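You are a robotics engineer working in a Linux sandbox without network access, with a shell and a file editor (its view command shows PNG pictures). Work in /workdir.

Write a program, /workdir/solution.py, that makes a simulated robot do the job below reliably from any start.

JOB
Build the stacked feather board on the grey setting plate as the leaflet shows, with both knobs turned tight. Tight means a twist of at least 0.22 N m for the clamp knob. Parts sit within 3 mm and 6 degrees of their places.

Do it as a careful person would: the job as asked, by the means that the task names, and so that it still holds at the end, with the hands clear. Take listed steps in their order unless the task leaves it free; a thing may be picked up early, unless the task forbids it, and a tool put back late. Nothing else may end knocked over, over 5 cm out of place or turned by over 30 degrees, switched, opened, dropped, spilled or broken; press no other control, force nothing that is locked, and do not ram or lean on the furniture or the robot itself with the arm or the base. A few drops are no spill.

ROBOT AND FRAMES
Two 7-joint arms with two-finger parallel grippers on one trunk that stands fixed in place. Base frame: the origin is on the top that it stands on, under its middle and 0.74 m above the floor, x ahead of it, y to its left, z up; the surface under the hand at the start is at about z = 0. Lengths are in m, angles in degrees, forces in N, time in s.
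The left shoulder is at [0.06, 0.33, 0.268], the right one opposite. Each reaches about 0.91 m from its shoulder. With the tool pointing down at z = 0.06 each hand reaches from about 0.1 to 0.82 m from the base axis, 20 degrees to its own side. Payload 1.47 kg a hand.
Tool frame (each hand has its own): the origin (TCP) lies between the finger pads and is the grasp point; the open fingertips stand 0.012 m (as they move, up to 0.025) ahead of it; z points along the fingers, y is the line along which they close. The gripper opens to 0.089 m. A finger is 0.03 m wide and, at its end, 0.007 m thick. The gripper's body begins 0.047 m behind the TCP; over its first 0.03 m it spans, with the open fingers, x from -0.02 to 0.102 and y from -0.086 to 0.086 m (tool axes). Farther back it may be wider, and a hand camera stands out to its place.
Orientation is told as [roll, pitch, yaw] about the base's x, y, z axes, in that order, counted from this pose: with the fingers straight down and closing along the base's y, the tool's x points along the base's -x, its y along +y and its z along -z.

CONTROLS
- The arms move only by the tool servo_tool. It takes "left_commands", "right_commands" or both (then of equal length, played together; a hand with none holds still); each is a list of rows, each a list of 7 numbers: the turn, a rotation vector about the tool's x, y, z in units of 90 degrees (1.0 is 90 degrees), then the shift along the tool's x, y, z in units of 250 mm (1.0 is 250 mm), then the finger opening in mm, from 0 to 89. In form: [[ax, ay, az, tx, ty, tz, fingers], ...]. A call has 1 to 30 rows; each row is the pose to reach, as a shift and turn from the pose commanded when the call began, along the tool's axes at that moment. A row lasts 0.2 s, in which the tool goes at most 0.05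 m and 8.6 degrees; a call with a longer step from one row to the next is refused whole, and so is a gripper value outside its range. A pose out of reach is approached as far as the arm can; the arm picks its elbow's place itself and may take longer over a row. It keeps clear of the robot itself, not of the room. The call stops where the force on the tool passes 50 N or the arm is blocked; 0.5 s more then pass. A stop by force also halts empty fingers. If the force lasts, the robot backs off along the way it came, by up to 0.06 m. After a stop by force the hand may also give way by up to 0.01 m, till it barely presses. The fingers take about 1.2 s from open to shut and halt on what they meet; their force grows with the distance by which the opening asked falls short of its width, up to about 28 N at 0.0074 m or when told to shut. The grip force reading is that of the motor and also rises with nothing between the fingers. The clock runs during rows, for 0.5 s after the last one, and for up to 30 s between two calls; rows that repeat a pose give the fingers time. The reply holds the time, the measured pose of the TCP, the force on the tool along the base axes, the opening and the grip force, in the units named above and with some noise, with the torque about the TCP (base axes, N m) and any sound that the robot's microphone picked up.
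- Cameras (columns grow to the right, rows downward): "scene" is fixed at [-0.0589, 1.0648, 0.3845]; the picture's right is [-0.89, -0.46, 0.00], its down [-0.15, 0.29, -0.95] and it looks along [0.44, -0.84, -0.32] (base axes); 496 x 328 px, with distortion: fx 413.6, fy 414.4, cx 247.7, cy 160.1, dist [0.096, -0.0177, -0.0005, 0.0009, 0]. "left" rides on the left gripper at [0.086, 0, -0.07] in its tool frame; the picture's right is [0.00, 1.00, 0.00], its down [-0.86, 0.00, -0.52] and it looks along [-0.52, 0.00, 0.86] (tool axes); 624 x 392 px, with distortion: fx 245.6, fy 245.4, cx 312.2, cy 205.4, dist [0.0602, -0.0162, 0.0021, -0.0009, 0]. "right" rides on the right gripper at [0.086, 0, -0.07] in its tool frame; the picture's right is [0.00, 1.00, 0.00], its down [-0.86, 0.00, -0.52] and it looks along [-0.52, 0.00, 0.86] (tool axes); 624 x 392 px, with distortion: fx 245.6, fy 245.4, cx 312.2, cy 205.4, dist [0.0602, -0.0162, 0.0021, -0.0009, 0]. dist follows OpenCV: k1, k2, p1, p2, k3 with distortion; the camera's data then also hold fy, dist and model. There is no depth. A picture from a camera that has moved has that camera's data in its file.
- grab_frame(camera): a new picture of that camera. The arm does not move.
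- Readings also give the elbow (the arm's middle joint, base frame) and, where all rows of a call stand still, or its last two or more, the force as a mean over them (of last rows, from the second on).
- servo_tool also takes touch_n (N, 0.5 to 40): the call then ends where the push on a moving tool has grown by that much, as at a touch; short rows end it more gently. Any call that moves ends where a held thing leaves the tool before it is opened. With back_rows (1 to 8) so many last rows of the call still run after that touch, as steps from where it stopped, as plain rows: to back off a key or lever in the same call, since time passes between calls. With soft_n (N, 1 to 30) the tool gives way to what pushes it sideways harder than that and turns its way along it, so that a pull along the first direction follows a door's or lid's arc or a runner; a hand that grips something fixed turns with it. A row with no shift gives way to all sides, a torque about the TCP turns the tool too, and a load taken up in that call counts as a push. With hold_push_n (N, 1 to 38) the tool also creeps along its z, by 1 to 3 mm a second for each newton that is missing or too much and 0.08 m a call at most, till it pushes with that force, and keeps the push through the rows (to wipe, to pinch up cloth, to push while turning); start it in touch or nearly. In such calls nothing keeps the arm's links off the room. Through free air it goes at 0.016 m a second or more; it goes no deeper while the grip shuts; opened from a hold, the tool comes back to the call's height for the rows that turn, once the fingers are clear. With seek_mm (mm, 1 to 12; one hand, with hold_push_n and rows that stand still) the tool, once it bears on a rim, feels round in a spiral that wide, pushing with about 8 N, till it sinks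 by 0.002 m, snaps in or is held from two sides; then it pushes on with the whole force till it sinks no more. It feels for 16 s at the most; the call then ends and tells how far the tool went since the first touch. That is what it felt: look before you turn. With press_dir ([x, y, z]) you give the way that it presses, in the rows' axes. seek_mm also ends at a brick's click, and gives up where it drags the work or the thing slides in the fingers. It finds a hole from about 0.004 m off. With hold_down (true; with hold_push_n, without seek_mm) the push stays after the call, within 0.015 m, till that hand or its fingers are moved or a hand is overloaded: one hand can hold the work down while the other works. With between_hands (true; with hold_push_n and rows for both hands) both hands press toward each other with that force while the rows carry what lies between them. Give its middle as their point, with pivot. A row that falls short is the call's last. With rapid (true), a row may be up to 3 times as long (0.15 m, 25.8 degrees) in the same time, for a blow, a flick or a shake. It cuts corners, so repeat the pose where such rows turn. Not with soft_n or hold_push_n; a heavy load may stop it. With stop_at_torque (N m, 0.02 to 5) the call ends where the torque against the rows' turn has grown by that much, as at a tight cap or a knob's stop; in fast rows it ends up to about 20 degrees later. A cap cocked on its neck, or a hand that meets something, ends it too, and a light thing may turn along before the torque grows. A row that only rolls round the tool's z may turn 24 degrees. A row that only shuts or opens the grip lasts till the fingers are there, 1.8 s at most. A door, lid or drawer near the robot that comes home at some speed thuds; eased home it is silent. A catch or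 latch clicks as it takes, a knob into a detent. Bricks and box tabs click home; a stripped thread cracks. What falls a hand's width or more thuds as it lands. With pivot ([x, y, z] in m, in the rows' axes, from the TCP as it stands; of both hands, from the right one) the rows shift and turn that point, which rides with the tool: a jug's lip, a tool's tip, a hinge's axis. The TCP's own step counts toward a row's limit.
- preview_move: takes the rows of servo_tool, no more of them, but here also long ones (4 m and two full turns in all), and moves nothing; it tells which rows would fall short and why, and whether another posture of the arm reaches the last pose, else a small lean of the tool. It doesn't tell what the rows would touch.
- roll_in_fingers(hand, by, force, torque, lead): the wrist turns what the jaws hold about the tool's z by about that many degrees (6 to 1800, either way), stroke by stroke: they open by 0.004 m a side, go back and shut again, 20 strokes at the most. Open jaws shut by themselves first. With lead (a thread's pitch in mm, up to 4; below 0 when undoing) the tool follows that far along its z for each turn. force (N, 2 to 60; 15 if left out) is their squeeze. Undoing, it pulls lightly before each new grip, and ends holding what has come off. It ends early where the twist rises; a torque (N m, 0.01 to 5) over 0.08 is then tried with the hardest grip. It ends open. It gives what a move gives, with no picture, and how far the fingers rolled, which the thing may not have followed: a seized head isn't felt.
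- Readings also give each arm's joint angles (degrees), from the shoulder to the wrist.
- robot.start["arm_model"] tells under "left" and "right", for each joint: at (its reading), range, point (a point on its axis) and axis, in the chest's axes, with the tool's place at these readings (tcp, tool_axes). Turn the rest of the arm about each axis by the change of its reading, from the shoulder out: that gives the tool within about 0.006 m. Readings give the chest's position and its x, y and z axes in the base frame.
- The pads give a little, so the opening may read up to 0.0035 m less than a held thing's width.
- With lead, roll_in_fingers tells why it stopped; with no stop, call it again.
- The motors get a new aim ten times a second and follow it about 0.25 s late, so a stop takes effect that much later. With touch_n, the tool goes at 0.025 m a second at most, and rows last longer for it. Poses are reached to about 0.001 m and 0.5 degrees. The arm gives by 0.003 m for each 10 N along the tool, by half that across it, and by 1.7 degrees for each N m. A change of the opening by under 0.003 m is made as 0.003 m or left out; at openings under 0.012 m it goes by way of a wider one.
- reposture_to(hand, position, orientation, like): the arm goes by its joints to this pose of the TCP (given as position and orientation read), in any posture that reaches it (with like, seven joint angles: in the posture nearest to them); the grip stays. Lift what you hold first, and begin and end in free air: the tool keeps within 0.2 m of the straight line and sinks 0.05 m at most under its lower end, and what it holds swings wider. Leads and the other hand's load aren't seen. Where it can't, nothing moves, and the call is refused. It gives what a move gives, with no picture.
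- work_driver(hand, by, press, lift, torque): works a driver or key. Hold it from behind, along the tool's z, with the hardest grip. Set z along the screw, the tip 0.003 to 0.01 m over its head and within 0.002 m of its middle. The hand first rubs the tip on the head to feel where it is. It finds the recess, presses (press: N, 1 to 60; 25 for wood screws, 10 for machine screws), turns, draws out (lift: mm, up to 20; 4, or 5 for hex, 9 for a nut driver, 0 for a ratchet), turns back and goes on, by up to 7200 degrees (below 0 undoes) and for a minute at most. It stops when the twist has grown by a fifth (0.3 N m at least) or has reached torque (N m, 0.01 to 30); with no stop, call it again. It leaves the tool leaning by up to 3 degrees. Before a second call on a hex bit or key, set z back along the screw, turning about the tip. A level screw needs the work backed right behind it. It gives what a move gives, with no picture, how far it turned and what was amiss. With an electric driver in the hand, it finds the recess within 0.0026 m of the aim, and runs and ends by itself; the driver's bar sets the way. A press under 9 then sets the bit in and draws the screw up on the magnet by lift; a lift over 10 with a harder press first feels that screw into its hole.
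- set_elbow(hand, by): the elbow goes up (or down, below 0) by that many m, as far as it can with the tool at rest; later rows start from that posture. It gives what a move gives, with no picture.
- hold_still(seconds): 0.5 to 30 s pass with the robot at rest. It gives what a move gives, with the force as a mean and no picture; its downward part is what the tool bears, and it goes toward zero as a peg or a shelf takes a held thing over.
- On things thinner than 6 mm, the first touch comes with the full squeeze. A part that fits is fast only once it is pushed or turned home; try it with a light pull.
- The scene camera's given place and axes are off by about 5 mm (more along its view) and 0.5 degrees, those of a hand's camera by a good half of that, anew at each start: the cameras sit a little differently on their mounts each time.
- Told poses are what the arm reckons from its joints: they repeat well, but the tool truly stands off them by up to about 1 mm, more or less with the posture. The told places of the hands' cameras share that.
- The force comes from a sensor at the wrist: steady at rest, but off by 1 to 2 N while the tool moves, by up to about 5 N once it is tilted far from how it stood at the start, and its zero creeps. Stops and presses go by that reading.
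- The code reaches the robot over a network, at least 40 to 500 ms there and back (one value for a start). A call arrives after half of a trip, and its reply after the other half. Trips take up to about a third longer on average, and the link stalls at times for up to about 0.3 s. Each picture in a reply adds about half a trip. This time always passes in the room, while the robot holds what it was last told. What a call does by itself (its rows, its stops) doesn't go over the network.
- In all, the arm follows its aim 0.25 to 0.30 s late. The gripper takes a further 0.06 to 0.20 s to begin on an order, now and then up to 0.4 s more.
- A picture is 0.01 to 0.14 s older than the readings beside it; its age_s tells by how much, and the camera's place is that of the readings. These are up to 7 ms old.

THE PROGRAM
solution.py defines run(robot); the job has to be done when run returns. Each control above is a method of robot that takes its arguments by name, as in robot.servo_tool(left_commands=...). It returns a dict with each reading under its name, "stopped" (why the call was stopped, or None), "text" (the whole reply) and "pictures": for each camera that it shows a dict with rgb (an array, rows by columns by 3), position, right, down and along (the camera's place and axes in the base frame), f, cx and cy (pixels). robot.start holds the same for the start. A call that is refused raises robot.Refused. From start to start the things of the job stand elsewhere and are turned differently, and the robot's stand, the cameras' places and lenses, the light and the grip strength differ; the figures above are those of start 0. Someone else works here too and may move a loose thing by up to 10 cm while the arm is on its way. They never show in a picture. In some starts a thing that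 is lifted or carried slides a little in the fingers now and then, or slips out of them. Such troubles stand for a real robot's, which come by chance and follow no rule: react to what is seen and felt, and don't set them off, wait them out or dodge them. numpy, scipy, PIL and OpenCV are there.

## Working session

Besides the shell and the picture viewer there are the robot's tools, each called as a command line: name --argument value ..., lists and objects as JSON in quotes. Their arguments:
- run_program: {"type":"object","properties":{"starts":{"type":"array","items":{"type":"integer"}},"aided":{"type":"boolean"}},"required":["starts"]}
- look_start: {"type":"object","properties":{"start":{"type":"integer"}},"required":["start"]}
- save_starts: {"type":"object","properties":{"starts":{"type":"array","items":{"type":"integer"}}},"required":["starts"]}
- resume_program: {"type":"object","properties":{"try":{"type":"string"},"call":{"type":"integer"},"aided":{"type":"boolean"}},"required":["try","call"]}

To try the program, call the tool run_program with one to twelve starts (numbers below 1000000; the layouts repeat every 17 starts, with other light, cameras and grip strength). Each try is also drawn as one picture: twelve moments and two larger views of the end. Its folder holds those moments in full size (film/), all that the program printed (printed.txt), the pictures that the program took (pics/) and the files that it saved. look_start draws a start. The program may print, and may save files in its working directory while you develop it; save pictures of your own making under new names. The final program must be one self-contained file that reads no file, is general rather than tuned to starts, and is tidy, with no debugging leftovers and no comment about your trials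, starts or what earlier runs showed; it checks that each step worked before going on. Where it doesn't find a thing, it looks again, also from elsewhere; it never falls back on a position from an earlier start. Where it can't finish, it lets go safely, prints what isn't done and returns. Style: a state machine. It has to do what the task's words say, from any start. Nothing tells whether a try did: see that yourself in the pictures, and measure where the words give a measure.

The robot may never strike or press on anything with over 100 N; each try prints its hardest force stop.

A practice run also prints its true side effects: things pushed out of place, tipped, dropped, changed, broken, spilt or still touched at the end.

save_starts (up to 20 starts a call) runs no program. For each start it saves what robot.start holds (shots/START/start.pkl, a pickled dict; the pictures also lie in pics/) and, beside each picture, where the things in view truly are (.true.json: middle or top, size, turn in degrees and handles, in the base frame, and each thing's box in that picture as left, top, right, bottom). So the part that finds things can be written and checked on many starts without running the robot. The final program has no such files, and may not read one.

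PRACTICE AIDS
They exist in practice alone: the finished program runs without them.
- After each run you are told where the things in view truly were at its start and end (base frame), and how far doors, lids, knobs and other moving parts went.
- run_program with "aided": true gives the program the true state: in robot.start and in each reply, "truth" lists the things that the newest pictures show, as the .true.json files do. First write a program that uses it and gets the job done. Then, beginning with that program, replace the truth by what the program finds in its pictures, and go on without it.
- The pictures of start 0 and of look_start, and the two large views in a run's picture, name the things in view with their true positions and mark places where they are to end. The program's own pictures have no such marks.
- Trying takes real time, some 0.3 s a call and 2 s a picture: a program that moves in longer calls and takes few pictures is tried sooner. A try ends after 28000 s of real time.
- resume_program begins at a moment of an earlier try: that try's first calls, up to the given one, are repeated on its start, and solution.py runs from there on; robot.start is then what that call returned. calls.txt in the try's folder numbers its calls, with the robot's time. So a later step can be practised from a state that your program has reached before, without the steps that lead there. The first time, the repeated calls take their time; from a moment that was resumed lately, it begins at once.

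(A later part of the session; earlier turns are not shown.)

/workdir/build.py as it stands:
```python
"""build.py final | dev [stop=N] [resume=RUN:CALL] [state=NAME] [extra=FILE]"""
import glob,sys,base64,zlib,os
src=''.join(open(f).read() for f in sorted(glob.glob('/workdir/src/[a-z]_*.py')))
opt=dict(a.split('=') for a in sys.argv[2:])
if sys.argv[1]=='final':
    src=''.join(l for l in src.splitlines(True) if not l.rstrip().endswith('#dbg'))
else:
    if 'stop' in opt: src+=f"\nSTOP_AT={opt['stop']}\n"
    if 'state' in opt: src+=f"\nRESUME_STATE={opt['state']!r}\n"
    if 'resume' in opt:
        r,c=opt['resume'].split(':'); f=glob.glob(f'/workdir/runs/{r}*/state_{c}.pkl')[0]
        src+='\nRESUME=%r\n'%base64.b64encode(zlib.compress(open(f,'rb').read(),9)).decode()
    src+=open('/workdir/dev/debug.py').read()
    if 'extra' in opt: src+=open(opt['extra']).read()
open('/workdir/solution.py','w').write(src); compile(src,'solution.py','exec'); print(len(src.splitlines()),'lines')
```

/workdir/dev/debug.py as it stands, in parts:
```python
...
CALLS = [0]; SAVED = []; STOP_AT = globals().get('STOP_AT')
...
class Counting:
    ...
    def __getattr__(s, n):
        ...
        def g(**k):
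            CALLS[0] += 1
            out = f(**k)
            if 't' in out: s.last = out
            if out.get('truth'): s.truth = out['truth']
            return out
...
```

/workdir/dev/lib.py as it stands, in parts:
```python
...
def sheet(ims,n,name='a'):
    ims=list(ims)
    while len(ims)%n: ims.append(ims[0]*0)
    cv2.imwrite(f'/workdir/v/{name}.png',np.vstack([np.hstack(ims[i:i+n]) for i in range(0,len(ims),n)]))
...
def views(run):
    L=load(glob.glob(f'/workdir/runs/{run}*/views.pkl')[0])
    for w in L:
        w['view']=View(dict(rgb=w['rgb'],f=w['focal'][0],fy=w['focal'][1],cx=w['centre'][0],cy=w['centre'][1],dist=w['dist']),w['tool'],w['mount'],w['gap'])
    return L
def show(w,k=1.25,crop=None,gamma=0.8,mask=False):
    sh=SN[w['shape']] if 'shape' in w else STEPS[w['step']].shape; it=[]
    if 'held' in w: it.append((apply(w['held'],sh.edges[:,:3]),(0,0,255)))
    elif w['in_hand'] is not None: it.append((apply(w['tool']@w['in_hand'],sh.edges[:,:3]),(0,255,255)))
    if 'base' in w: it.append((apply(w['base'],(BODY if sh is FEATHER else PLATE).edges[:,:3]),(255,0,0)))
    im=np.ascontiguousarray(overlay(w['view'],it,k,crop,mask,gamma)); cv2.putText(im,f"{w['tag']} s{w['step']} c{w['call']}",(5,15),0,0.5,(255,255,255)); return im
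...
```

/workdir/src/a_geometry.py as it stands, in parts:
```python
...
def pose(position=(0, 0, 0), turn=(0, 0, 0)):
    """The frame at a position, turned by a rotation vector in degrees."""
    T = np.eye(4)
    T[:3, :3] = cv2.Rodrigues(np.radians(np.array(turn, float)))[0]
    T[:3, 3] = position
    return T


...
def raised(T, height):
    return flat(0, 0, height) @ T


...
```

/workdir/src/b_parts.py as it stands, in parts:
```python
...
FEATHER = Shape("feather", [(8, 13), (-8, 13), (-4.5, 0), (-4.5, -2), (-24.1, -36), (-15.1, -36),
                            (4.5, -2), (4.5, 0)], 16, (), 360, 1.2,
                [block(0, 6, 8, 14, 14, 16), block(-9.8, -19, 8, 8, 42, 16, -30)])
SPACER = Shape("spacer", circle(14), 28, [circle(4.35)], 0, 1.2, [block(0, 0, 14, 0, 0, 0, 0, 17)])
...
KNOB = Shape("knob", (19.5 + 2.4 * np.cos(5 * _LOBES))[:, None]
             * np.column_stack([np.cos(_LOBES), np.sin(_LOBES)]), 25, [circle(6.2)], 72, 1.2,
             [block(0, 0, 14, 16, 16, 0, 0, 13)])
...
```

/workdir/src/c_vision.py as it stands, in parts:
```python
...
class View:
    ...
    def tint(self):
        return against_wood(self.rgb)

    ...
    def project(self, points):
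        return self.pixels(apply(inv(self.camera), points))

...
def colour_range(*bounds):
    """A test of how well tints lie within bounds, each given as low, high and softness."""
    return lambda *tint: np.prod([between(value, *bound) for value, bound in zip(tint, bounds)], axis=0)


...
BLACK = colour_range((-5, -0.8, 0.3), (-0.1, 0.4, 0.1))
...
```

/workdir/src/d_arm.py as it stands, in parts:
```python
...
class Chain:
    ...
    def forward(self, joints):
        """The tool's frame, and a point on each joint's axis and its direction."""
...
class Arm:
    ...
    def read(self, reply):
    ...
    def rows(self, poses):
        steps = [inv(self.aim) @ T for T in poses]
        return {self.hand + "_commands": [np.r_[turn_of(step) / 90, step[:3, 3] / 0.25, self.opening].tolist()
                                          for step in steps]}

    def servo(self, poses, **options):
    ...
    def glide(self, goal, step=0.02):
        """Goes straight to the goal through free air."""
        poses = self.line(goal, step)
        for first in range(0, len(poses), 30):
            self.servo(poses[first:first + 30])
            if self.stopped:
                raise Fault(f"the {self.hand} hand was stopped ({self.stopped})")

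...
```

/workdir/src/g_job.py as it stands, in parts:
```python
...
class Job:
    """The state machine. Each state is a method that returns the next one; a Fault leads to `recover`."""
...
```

```bash
cd /workdir && grep -n -m1 -A1 "carry: the right arm cannot" runs/027_start13/log.txt; grep -B12 -m1 "^enter: " runs/027_start15/log.txt | head -3 | cut -c1-80; ls runs/027_start15/state_2*; cat > dev/e1.py <<'E'

def exp(self):
    arm, place = self.plan.arm, self.plan.place
    print(place.joints, place.hover[:3,3], place.goal[:3,3], [a.joints for a in self.arms])
    def pv(T):
        t=self.robot.preview_move(**arm.rows([T]))['text']; print('PV', T[:3,3], t[:700])
    pv(place.hover); pv(place.goal)
    try:
        self.plan.arm.servo([arm.chain.forward(j)[0] for j in np.linspace(arm.joints, place.joints, 25)[1:]])
    except Fault as e: print(e)
    print(arm.text[:600]); print(arm.pose[:3,3], arm.joints)
    try: arm.glide(place.hover); arm.glide(raised(place.goal,0.04))
    except Fault as e: print(e)
    print(arm.text[:600]); print(arm.pose[:3,3], arm.joints)
    raise SystemExit
Job.exp=exp
E
c=$(grep -m1 -A1 "carry: the right arm cannot" runs/027_start13/log.txt | tail -1 | awk '{print $3}'); echo $c; python build.py dev resume=027_start13:$c state=exp extra=dev/e1.py; wc -l runs/027_start13/calls.txt; grep -c . runs/027_start13/calls.txt; sed -n "$((c-4)),$((c+3))p" runs/027_start13/calls.txt
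```

```text
42:carry: the right arm cannot go there (it found no way there; nothing moved)
43-[recover call 156 t 328]
   check body [ 0.02 -1.13] 0.3 0.71 0.95   check feather [-0.11 -0.03] -0.1 0.6
[choose call 184 t 352]
   (0, 72.0) feather [472.  37.] right [  39.   21.    0.   99.   -0.   60. -123
runs/027_start15/state_204.pkl
runs/027_start15/state_206.pkl
runs/027_start15/state_215.pkl
runs/027_start15/state_227.pkl
runs/027_start15/state_238.pkl
runs/027_start15/state_247.pkl
runs/027_start15/state_258.pkl
runs/027_start15/state_267.pkl
runs/027_start15/state_286.pkl
runs/027_start15/state_297.pkl
156
1624 lines
870 runs/027_start13/calls.txt
870
152 323.5 s servo_tool
153 325.5 s servo_tool
154 328.2 s servo_tool
155 329.2 s grab_frame
156 330.6 s servo_tool
157 331.8 s reposture_to
158 333.9 s servo_tool
159 337.3 s servo_tool
```

```bash
cd /workdir && python - <<'E'
p='dev/debug.py'; s=open(p).read()
s=s.replace("            CALLS[0] += 1\n            out = f(**k)\n","            out = f(**k)\n            CALLS[0] += 1\n")
open(p,'w').write(s)
E
python build.py dev resume=027_start13:156 state=exp extra=dev/e1.py
```

```text
1624 lines
```

resume_program --try "runs/027_start13" --call 154 --aided true

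```text
start 13: the program ran to its end; ended at 337 s after 4 calls; force stops 0; side effects: fb feather is still touched; picture: runs/028_start13/film.png
truly, at the start (base frame, m): mitre bar middle [0.423, 0.236, 0.045], turned -102.0 degrees; feather board body middle [0.125, 0.485, 0.01], turned 10.0 degrees; feather middle [0.108, 0.152, 0.008], turned -64.0 degrees; feather middle [0.175, -0.22, 0.008], turned 75.0 degrees; feather middle [0.171, -0.02, 0.008], turned -107.0 degrees; feather middle [0.355, 0.058, 0.008], turned 122.0 degrees; feather middle [0.437, -0.247, 0.008], turned -105.0 degrees; feather board body middle [0.378, 0.497, 0.01], turned 178.0 degrees; feather middle [0.13, 0.051, 0.008], turned -42.0 degrees; feather middle [0.19, 0.213, 0.008], turned -125.0 degrees; feather middle [0.26, -0.034, 0.008], turned -4.0 degrees; feather middle [0.373, -0.149, 0.008], turned -115.0 degrees; feather middle [0.259, -0.218, 0.008], turned 57.0 degrees; spacer middle [0.428, 0.089, 0.014], turned -159.0 degrees; spacer middle [0.326, -0.005, 0.014], turned -128.0 degrees; clamp knob middle [0.338, -0.083, 0.013], turned -85.0 degrees
truly, at the end (base frame, m): mitre bar middle [0.3, 0.221, 0.053], turned -90.0 degrees; feather board body middle [0.125, 0.485, 0.01], turned 10.0 degrees; feather middle [0.108, 0.152, 0.008], turned -64.0 degrees; feather middle [0.239, 0.283, 0.029], turned -90.0 degrees; feather middle [0.355, 0.058, 0.008], turned 122.0 degrees; feather middle [0.437, -0.247, 0.008], turned -105.0 degrees; feather board body middle [0.293, 0.22, 0.028], turned -89.0 degrees; feather middle [0.13, 0.051, 0.008], turned -42.0 degrees; feather middle [0.399, 0.367, 0.008], turned 29.0 degrees; feather middle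 [0.26, -0.034, 0.008], turned -4.0 degrees; feather middle [0.245, 0.246, 0.151], turned -91.0 degrees; spacer middle [0.428, 0.089, 0.014], turned -159.0 degrees; spacer middle [0.326, -0.005, 0.014], turned -128.0 degrees; clamp knob middle [0.338, -0.083, 0.013], turned -85.0 degrees; clamp knob middle [0.462, -0.114, 0.013], turned 178.0 degrees; feather board leaflet middle [0.58, 0.191, 0.133], turned -90.0 degrees
```

```bash
cd /workdir && ls runs | tail -1; cat runs/028*/log.txt | grep -v -E "^(left_|chest|right_(ft|mom|open|finger))" | cut -c1-700
```

```text
028_start13
[ 74.03  29.7    0.    86.17   0.    64.13 103.42] [0.23 0.26 0.17] [0.23 0.26 0.05] [array([-49.2, -11.3,  -2.7, 117.1,  -0.4,  74.3,   0.3]), array([ 31.2, -17.3,   0.9, 144.7,   0.4,  52.6,  85.8])]
PV [0.23 0.26 0.17] right hand would fall short: row 1 (row 1: the arm would meet the other arm; short by 0.012 m and 1.0 degrees; no clear posture reaches the last pose from here; it does with the tool turned by [-4.0, 14.0, 0.0] degrees about the base axes)
PV [0.23 0.26 0.05] every row is in reach
out of reach, approached as far as the arm can: row 24 (row 24: the arm would meet the other arm; short by 0.008 m and 0.0 degrees)
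right joints allow a turn about the tool's z of: [70.0, -160.0]
the right hand fell short
t: 335.1
right_position: [0.2337, 0.2501, 0.1709]
right_orientation: [0.0, 0.0, 150.1]
right_joint angles: [58.9, 30.2, 18.5, 86.9, -10.2, 64.5, 109.4]
right_elbow: [0.1438, -0.1581, 0.4958]
right hand 
[0.23 0.25 0.17] [ 58.9  30.2  18.5  86.9 -10.2  64.5 109.4]
ght hand out of reach, approached as far as the arm can: row 1 (row 1: the arm would meet the other arm; short by 0.008 m and 1.0 degrees)
right joints allow a turn about the tool's z of: [70.0, -160.0]
the right hand fell short
t: 336.3
right_position: [0.2333, 0.2505, 0.1714]
right_orientation: [0.0, 0.0, 150.1]
right_joint angles: [59.0, 30.2, 18.5, 86.9, -10.2, 64.6, 109.4]
right_elbow: [0.1438, -0.1581, 0.4958]
right hand
[0.23 0.25 0.17] [ 59.   30.2  18.5  86.9 -10.2  64.6 109.4]
```

```bash
cd /workdir/dev && cat > x2.py <<'E'
from lib import *
ims=[]
def crops(run,calls,k=3):
    for w in views(run):
        if w['call'] in calls:
            v=w['view']
            for t in w['truth']:
                if t['name']=='feather' and t['tilt']>80:
                    u=v.project(np.array(t['centre'])).round().astype(int)
                    if 45<u[0]<580 and 45<u[1]<347:
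                        sl=(slice(u[1]-45,u[1]+45),slice(u[0]-45,u[0]+45)); T=v.tint[sl]
                        a=v.rgb[sl][...,::-1].astype(np.uint8)
                        ch=[np.clip(128+T[...,i]*g,0,255).astype(np.uint8) for i,g in ((0,200),(1,900),(2,900))]
                        ims.append(cv2.resize(np.hstack([a]+[np.dstack([c]*3) for c in ch]),None,fx=2,fy=2,interpolation=cv2.INTER_NEAREST)); break
crops('026_start2',(149,212,266,215))
L=views('027_start8'); c=[w['call'] for w in L if w['tag']=='approach'][-30:-27]; crops('027_start8',c)
print(len(ims)); sheet(ims[:6],2)
E
OMP_NUM_THREADS=1 python x2.py
```

```text
3
```

View /workdir/v/a.png

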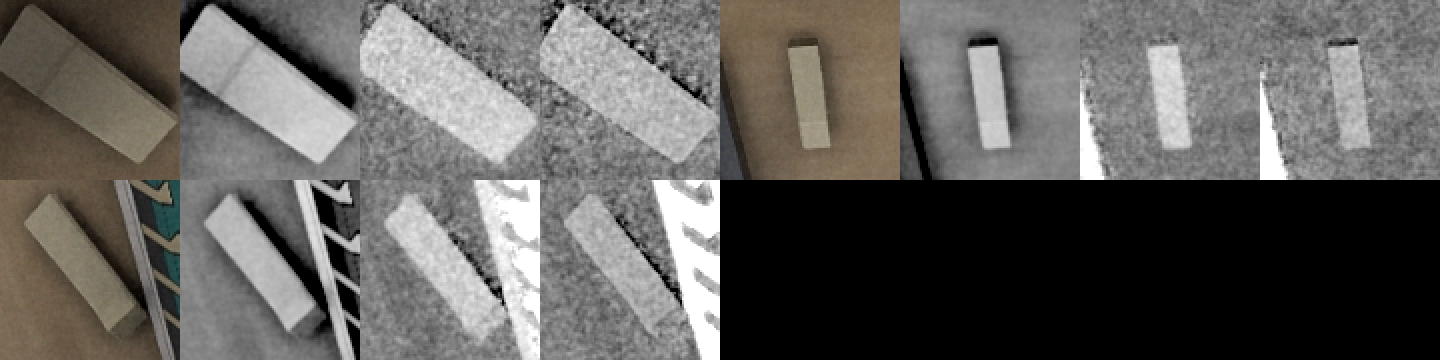

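```bash
cd /workdir/dev && cat > x2.py <<'E'
from lib import *
ims=[]
HUE={FEATHER:colour_range((-0.9,0.9,0.1),(0.035,0.2,0.04),(-0.03,0.16,0.04)),SPACER:colour_range((-0.9,0.8,0.2),(0.05,0.3,0.05),(0.13,0.45,0.06)),KNOB:BLACK}
for run,i in (('026_start2',7),('027_start13',3),('027_start7',6)):
    w=[w for w in views(run) if w['tag']=='approach'][i]; v=w['view']; T=np.moveaxis(cv2.GaussianBlur(v.tint,(0,0),0.8),-1,0)
    m=np.dstack([HUE[k](*T) for k in (SPACER,FEATHER,KNOB)])
    ims+= [v.rgb[::-1,::-1,::-1].astype(np.uint8),(m[::-1,::-1]*255).astype(np.uint8)]
sheet(ims,2)
E
OMP_NUM_THREADS=1 python x2.py
```

```text
(no output)
```

View /workdir/v/a.png

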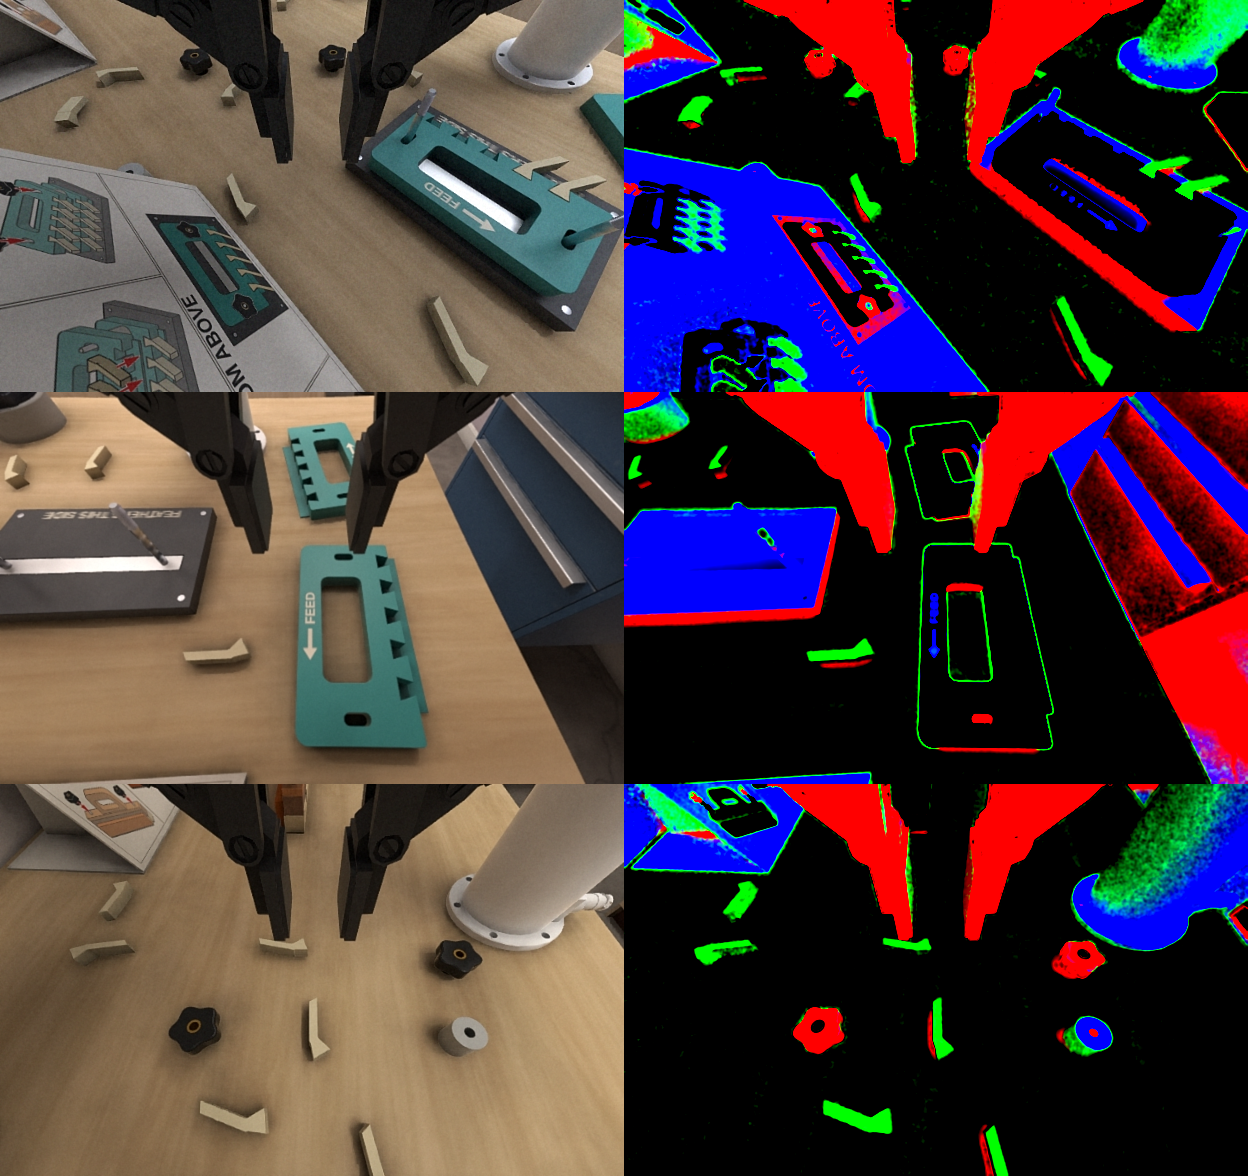

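```bash
cd /workdir && grep -A16 -m1 "left the tool" runs/027_start8/log.txt | sed 's/  */ /g; s/\[ /[/g' | cut -c1-110; tail -12 runs/027_start8/log.txt | sed 's/  */ /g; s/\[ /[/g' | cut -c1-110; grep -B2 -E "fingers met|out of reach" runs/027_start16/log.txt | grep -v -e "^--" -e "^\[" | sed 's/  */ /g; s/\[ /[/g' | cut -c1-110 | head -20; cd dev; cat > x2.py <<'E'
from lib import *
L=views('027_start8'); a=[w for w in L if w['tag']=='approach'][-3:-1]
M=views('027_start16'); b=[w for w in M if w['tag']=='recover'][-6:-4]
M=views('027_start12'); c=[w for w in M if w['tag']=='lineup'][:1]
M=views('027_start11'); d=[w for w in M if w['tag']=='lineup'][:1]
sheet([show(w,0.8) for w in a+b+c+d],3)
E
OMP_NUM_THREADS=1 python x2.py
```

```text
carry: the left arm was stopped (stopped (left hand): the held thing left the tool; the commanded pose is now 
[recover call 323 t 528]
[choose call 327 t 530]
 (1, -56.0) feather [162. -137.] left [79. 10. 0. 115. 0. 55. 157.] gap 15 lean 0 
 close [-0.47 0.18] 0.1 1.00 0.89
 gap 8.1 [-0.29 0.05 -0.06]
 base [0.08 0.77 0.2 ] -0.0 0.49 0.73 held [0.33 0.4 ] 0.83 0.77 slide [1.1 0.46 -1.43] 1.3 0.96
 enter (0, 0) [-0.27 -0.29 -4.24] [0.1 -0.2 0.3] False
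 check body [0.47 1.22] -0.1 0.56 0.88 check feather [0.03 0.9 ] 1.5 0.67 0.67
[choose call 352 t 569]
 (1, -24.0) feather [267. -264.] left [69. 38. 0. 73. 0. 69. -128.] gap 30 lean 0 
 close [0.3 0.54] 0.4 1.00 0.95
 gap 8.1 [0.04 0.16 -0.26]
 base [0.14 0.68 0.58] 0.0 0.56 0.78 held [0.68 0.18] 0.83 0.79 slide [1.3 0.41 -1.3 ] 1.2 0.83
 enter (0, 0) [0.09 0.13 -4.16] [-0.5 -0.1 -0.4] False
 check body [0.26 1.22] -0.1 0.60 0.78 check feather [0.08 0.75] 1.1 0.67 0.80
[choose call 374 t 603]
approach: the feather is not where it was
[recover call 675 t 908]
[choose call 678 t 909]
[choose call 680 t 911]
 None feather [175. -430.] right [-12. -35. 2. 160. -19. 90. -26.] gap 17 lean 40 
approach: the feather is not where it was
[recover call 683 t 915]
[choose call 686 t 917]
[choose call 688 t 919]
 None feather [175. -430.] right [-12. -35. 2. 160. -19. 90. -26.] gap 17 lean 40 
approach: the feather is not where it was
Not done: feather, feather, knob, knob
 None feather [189. 370.] left [-28. -52. -44. 168. 6. 87. -126.] gap 6 lean 50 
take: the feather is out of reach this way
 None feather [189. 370.] left [3. -46. -45. 160. -3. 87. -132.] gap 7 lean 40 
 close [-0.48 0.36] 0.3 0.82 1.00
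take: the fingers met something beside the feather
 None feather [190. 371.] left [4. -46. -46. 159. -3. 87. -133.] gap 7 lean 40 
 close [-0.04 0.01] 0.0 0.83 0.97
take: the fingers met something beside the feather
 None feather [190. 372.] left [5. -46. -46. 159. -3. 87. -133.] gap 7 lean 40 
 close [-0.07 0.34] 0.0 0.83 0.93
take: the fingers met something beside the feather
 None feather [191. 373.] left [-41. -32. -2. 158. 16. 91. 21.] gap 8 lean 40 
 close [-0.45 -0.43] 0.5 1.00 0.86
take: the fingers met something beside the feather
 None feather [191. 373.] left [-40. -32. -2. 158. 16. 91. 21.] gap 7 lean 40 
 close [0.12 -0.07] 0.4 1.00 0.84
take: the fingers met something beside the feather
 None feather [191. 374.] left [-40. -31. -2. 158. 15. 91. 21.] gap 8 lean 40 
 close [-0.15 -0.05] 0.5 1.00 0.88
take: the fingers met something beside the feather
```

View /workdir/v/a.png

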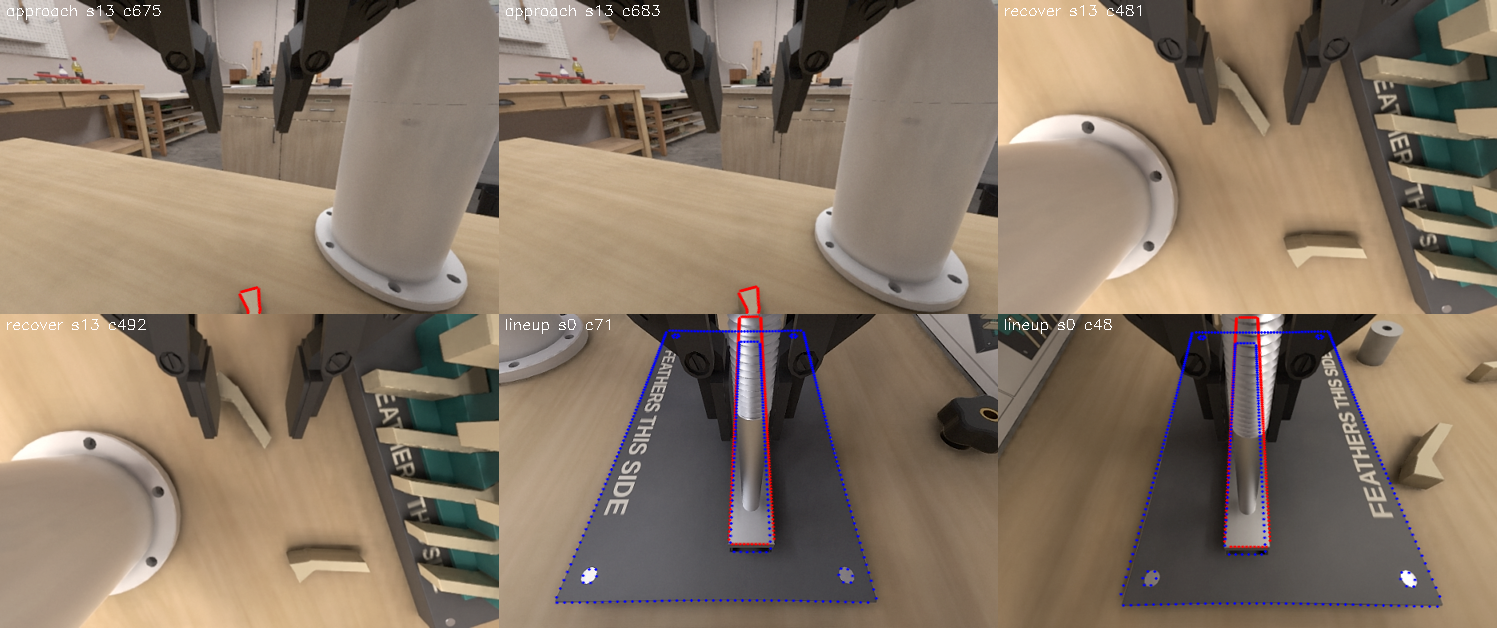

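```bash
cd /workdir; ls; wc -l src/*; cat build.py; cat src/a_geometry.py src/b_parts.py
```

```text
build.py
dev
fl
lg
pics
runs
shots
solution.py
src
start0
v
  103 src/a_geometry.py
   70 src/b_parts.py
  266 src/c_vision.py
  230 src/d_arm.py
  155 src/e_bench.py
  122 src/f_plan.py
  605 src/g_job.py
 1551 total
"""build.py final | dev [stop=N] [resume=RUN:CALL] [state=NAME] [extra=FILE]"""
import glob,sys,base64,zlib,os
src=''.join(open(f).read() for f in sorted(glob.glob('/workdir/src/[a-z]_*.py')))
opt=dict(a.split('=') for a in sys.argv[2:])
if sys.argv[1]=='final':
    src=''.join(l for l in src.splitlines(True) if not l.rstrip().endswith('#dbg'))
else:
    if 'stop' in opt: src+=f"\nSTOP_AT={opt['stop']}\n"
    if 'state' in opt: src+=f"\nRESUME_STATE={opt['state']!r}\n"
    if 'resume' in opt:
        r,c=opt['resume'].split(':'); f=glob.glob(f'/workdir/runs/{r}*/state_{c}.pkl')[0]
        src+='\nRESUME=%r\n'%base64.b64encode(zlib.compress(open(f,'rb').read(),9)).decode()
    src+=open('/workdir/dev/debug.py').read()
    if 'extra' in opt: src+=open(opt['extra']).read()
open('/workdir/solution.py','w').write(src); compile(src,'solution.py','exec'); print(len(src.splitlines()),'lines')
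import collections
import contextlib
import copy
import functools
import itertools

import cv2
import numpy as np
from scipy import ndimage
from scipy.spatial.transform import Rotation

MM = 0.001
UP = np.array([0.0, 0.0, 1.0])
DOWN = np.diag([-1.0, 1.0, -1.0, 1.0])


# ------------------------------------------------------------------ frames (4 x 4 matrices)

def pose(position=(0, 0, 0), turn=(0, 0, 0)):
    """The frame at a position, turned by a rotation vector in degrees."""
    T = np.eye(4)
    T[:3, :3] = cv2.Rodrigues(np.radians(np.array(turn, float)))[0]
    T[:3, 3] = position
    return T


def flat(x, y, z=0.0, yaw=0.0):
    return pose((x, y, z), (0, 0, yaw))


def raised(T, height):
    return flat(0, 0, height) @ T


def inv(T):
    return np.linalg.inv(T)


def apply(T, points):
    return np.asarray(points, float) @ T[:3, :3].T + T[:3, 3]


def turn_of(T):
    return Rotation.from_matrix(T[:3, :3]).as_rotvec(degrees=True)


def yaw_of(T):
    return np.degrees(np.arctan2(T[1, 0], T[0, 0]))


def tilt_of(T):
    return np.degrees(np.arccos(min(1.0, abs(T[2, 2]))))


def wrap(angle, period=360.0):
    return (angle + period / 2) % period - period / 2


def norm(v):
    return np.linalg.norm(v, axis=-1)


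def apart(A, B):
    """The level distance between two frames."""
    return norm(A[:2, 3] - B[:2, 3])


# ------------------------------------------------------------------ outlines (in mm)

def oblong(width, depth, radius=0.0, x=0.0, y=0.0):
    """The corners of a rectangle with rounded corners, counterclockwise."""
    points = []
    for k, (sx, sy) in enumerate(((1, 1), (-1, 1), (-1, -1), (1, -1))):
        for a in np.radians(90 * k + np.linspace(0, 90, 6 if radius else 1)):
            points.append((x + sx * (width / 2 - radius) + radius * np.cos(a),
                           y + sy * (depth / 2 - radius) + radius * np.sin(a)))
    return np.array(points)


def circle(radius, x=0.0, y=0.0):
    a = np.radians(np.arange(0, 360, 7.5))
    return np.column_stack([x + radius * np.cos(a), y + radius * np.sin(a)])


def lift(outline, z):
    """An outline in mm as points in m at the height z (mm)."""
    return np.column_stack([outline, np.full(len(outline), z)]) * MM


def rim(outline, z, step, hole=False):
    """Samples along the edge of a level face: rows of position and direction out of the face."""
    a, b = outline, np.roll(outline, -1, axis=0)
    length = norm(b - a)
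    end = np.cumsum(length)
    at = np.arange(step / 2, end[-1], step)
    i = np.searchsorted(end, at)
    along = (b - a)[i] / length[i, None]
    points = b[i] - along * (end[i] - at)[:, None]
    outward = np.column_stack([along[:, 1], -along[:, 0], np.zeros(len(i))]) * (-1 if hole else 1)
    directions = (b - a) / np.maximum(length, 1e-9)[:, None]
    corners = a[(directions * np.roll(directions, 1, axis=0)).sum(1) < 0.7]
    clear = np.all(norm(points[:, None] - corners[None]) > 1.2, axis=1)
    return np.hstack([lift(points, z), outward])[clear]


# ------------------------------------------------------------------ the parts
# A part's frame lies in its underside. Seen from the feathers' side, x runs to the right and y away.

class Shape:
    """A part as its top face: outline and holes in mm, with the bulk that the hands must avoid."""

    def __init__(self, name, outline, height, holes=(), period=360, grain=1.5, bulk=(), yaws=None):
        self.name, self.outline, self.holes = name, np.array(outline, float), list(holes)
        self.height, self.period, self.grain = height * MM, period, grain * MM
        self.edges = np.vstack([rim(self.outline, height, grain * 0.8)]
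                               + [rim(hole, height, grain * 0.8, True) for hole in holes])
        self.radius = norm(self.outline).max() * MM
        self.bulk = list(bulk)
        self.yaws = yaws or range(0, max(period, 1), 4 if self.radius > 0.05 else 8)


def block(x, y, z, width, depth, height, yaw=0.0, rounding=0.0):
    """A box given in mm by its middle and size: its frame, half sizes and the rounding around it."""
    return flat(x * MM, y * MM, z * MM, yaw), np.array([width, depth, height]) * MM / 2, rounding * MM


STUD_X = (-78.0, 78.0)
STUD_TOP = 89 * MM
POCKET_X = (-56.0, -24.0, 8.0, 40.0, 72.0)
GROOVE = flat(0, 15 * MM, 9 * MM)

PLATE = Shape("plate", oblong(229.6, 139.6), 18,
              [oblong(191.2, 20.3, 0, 0, 15)] + [circle(3.1, x, y) for x in (-105, 105) for y in (-59, 59)], 360, 4,
              [block(0, 0, 9, 230, 140, 18)], range(-178, 0, 4))
LEAFLET = Shape("leaflet", oblong(420, 60, 0, 0, 30), 0, (), 360, 5,
                [(pose((0, 0.078, 0.133), (60, 0, 0)), np.array([0.21, 0.155, 0.0]), 0.008),
                 block(0, 135, 45, 420, 115, 90, 0, 8)], range(-120, -58, 2))
BAR = Shape("mitre bar", oblong(189.7, 18.7), 9, (), 180, 2,
            [block(0, 0, 4.5, 190, 19, 9)] + [block(x, 0, 45, 0, 0, 82, 0, 4) for x in STUD_X])
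BODY = Shape("body", np.vstack([oblong(190, 97, 10, 0, -0.5)[:12], oblong(190, 97, 3, 0, -0.5)[12:18],
                                [(x + dx, y) for x in POCKET_X
                                 for dx, y in ((-5.1, -49), (-8.8, -35.6), (8.8, -35.6), (5.1, -49))],
                                oblong(190, 97, 3, 0, -0.5)[18:]]), 19,
             [oblong(104, 42, 8, 0, 5)] + [oblong(9, 21, 4.49, x) for x in STUD_X], 360, 2.5,
             [block(0, 37, 9.5, 190, 22, 19), block(0, -32.5, 9.5, 190, 33, 19),
              block(-73.5, -0.5, 9.5, 43, 97, 19), block(73.5, -0.5, 9.5, 43, 97, 19)])
FEATHER = Shape("feather", [(8, 13), (-8, 13), (-4.5, 0), (-4.5, -2), (-24.1, -36), (-15.1, -36),
                            (4.5, -2), (4.5, 0)], 16, (), 360, 1.2,
                [block(0, 6, 8, 14, 14, 16), block(-9.8, -19, 8, 8, 42, 16, -30)])
SPACER = Shape("spacer", circle(14), 28, [circle(4.35)], 0, 1.2, [block(0, 0, 14, 0, 0, 0, 0, 17)])
_LOBES = np.radians(np.arange(0, 360, 4))
KNOB = Shape("knob", (19.5 + 2.4 * np.cos(5 * _LOBES))[:, None]
             * np.column_stack([np.cos(_LOBES), np.sin(_LOBES)]), 25, [circle(6.2)], 72, 1.2,
             [block(0, 0, 14, 16, 16, 0, 0, 13)])
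KNOB_RING = rim(KNOB.holes[0], 25, 0.6)
NEEDED = {BAR: 1, BODY: 2, FEATHER: 10, SPACER: 2, KNOB: 2}


# ------------------------------------------------------------------ the hand

def tip_reach(opening):
    """How far the fingertips stand ahead of the TCP at an opening in mm."""
    return np.sqrt(0.055 ** 2 - (opening * MM / 2 - 0.009) ** 2) - 0.030


def finger_boxes(opening):
    """Corners of boxes around the fingers and their links in the tool's frame."""
    half, tip = opening * MM / 2, tip_reach(opening)
    return [np.array(list(itertools.product((-0.0165, 0.0165), (side * (half + inner), side * (half + outer)),
                                            (tip - low, tip - high))))
            for side in (1, -1)
            for inner, outer, low, high in ((-0.001, 0.008, -0.001, 0.04), (0.0, 0.015, 0.011, 0.04),
                                            (-0.002, 0.024, 0.036, 0.06), (0.0, 0.05, 0.055, 0.085))]
```

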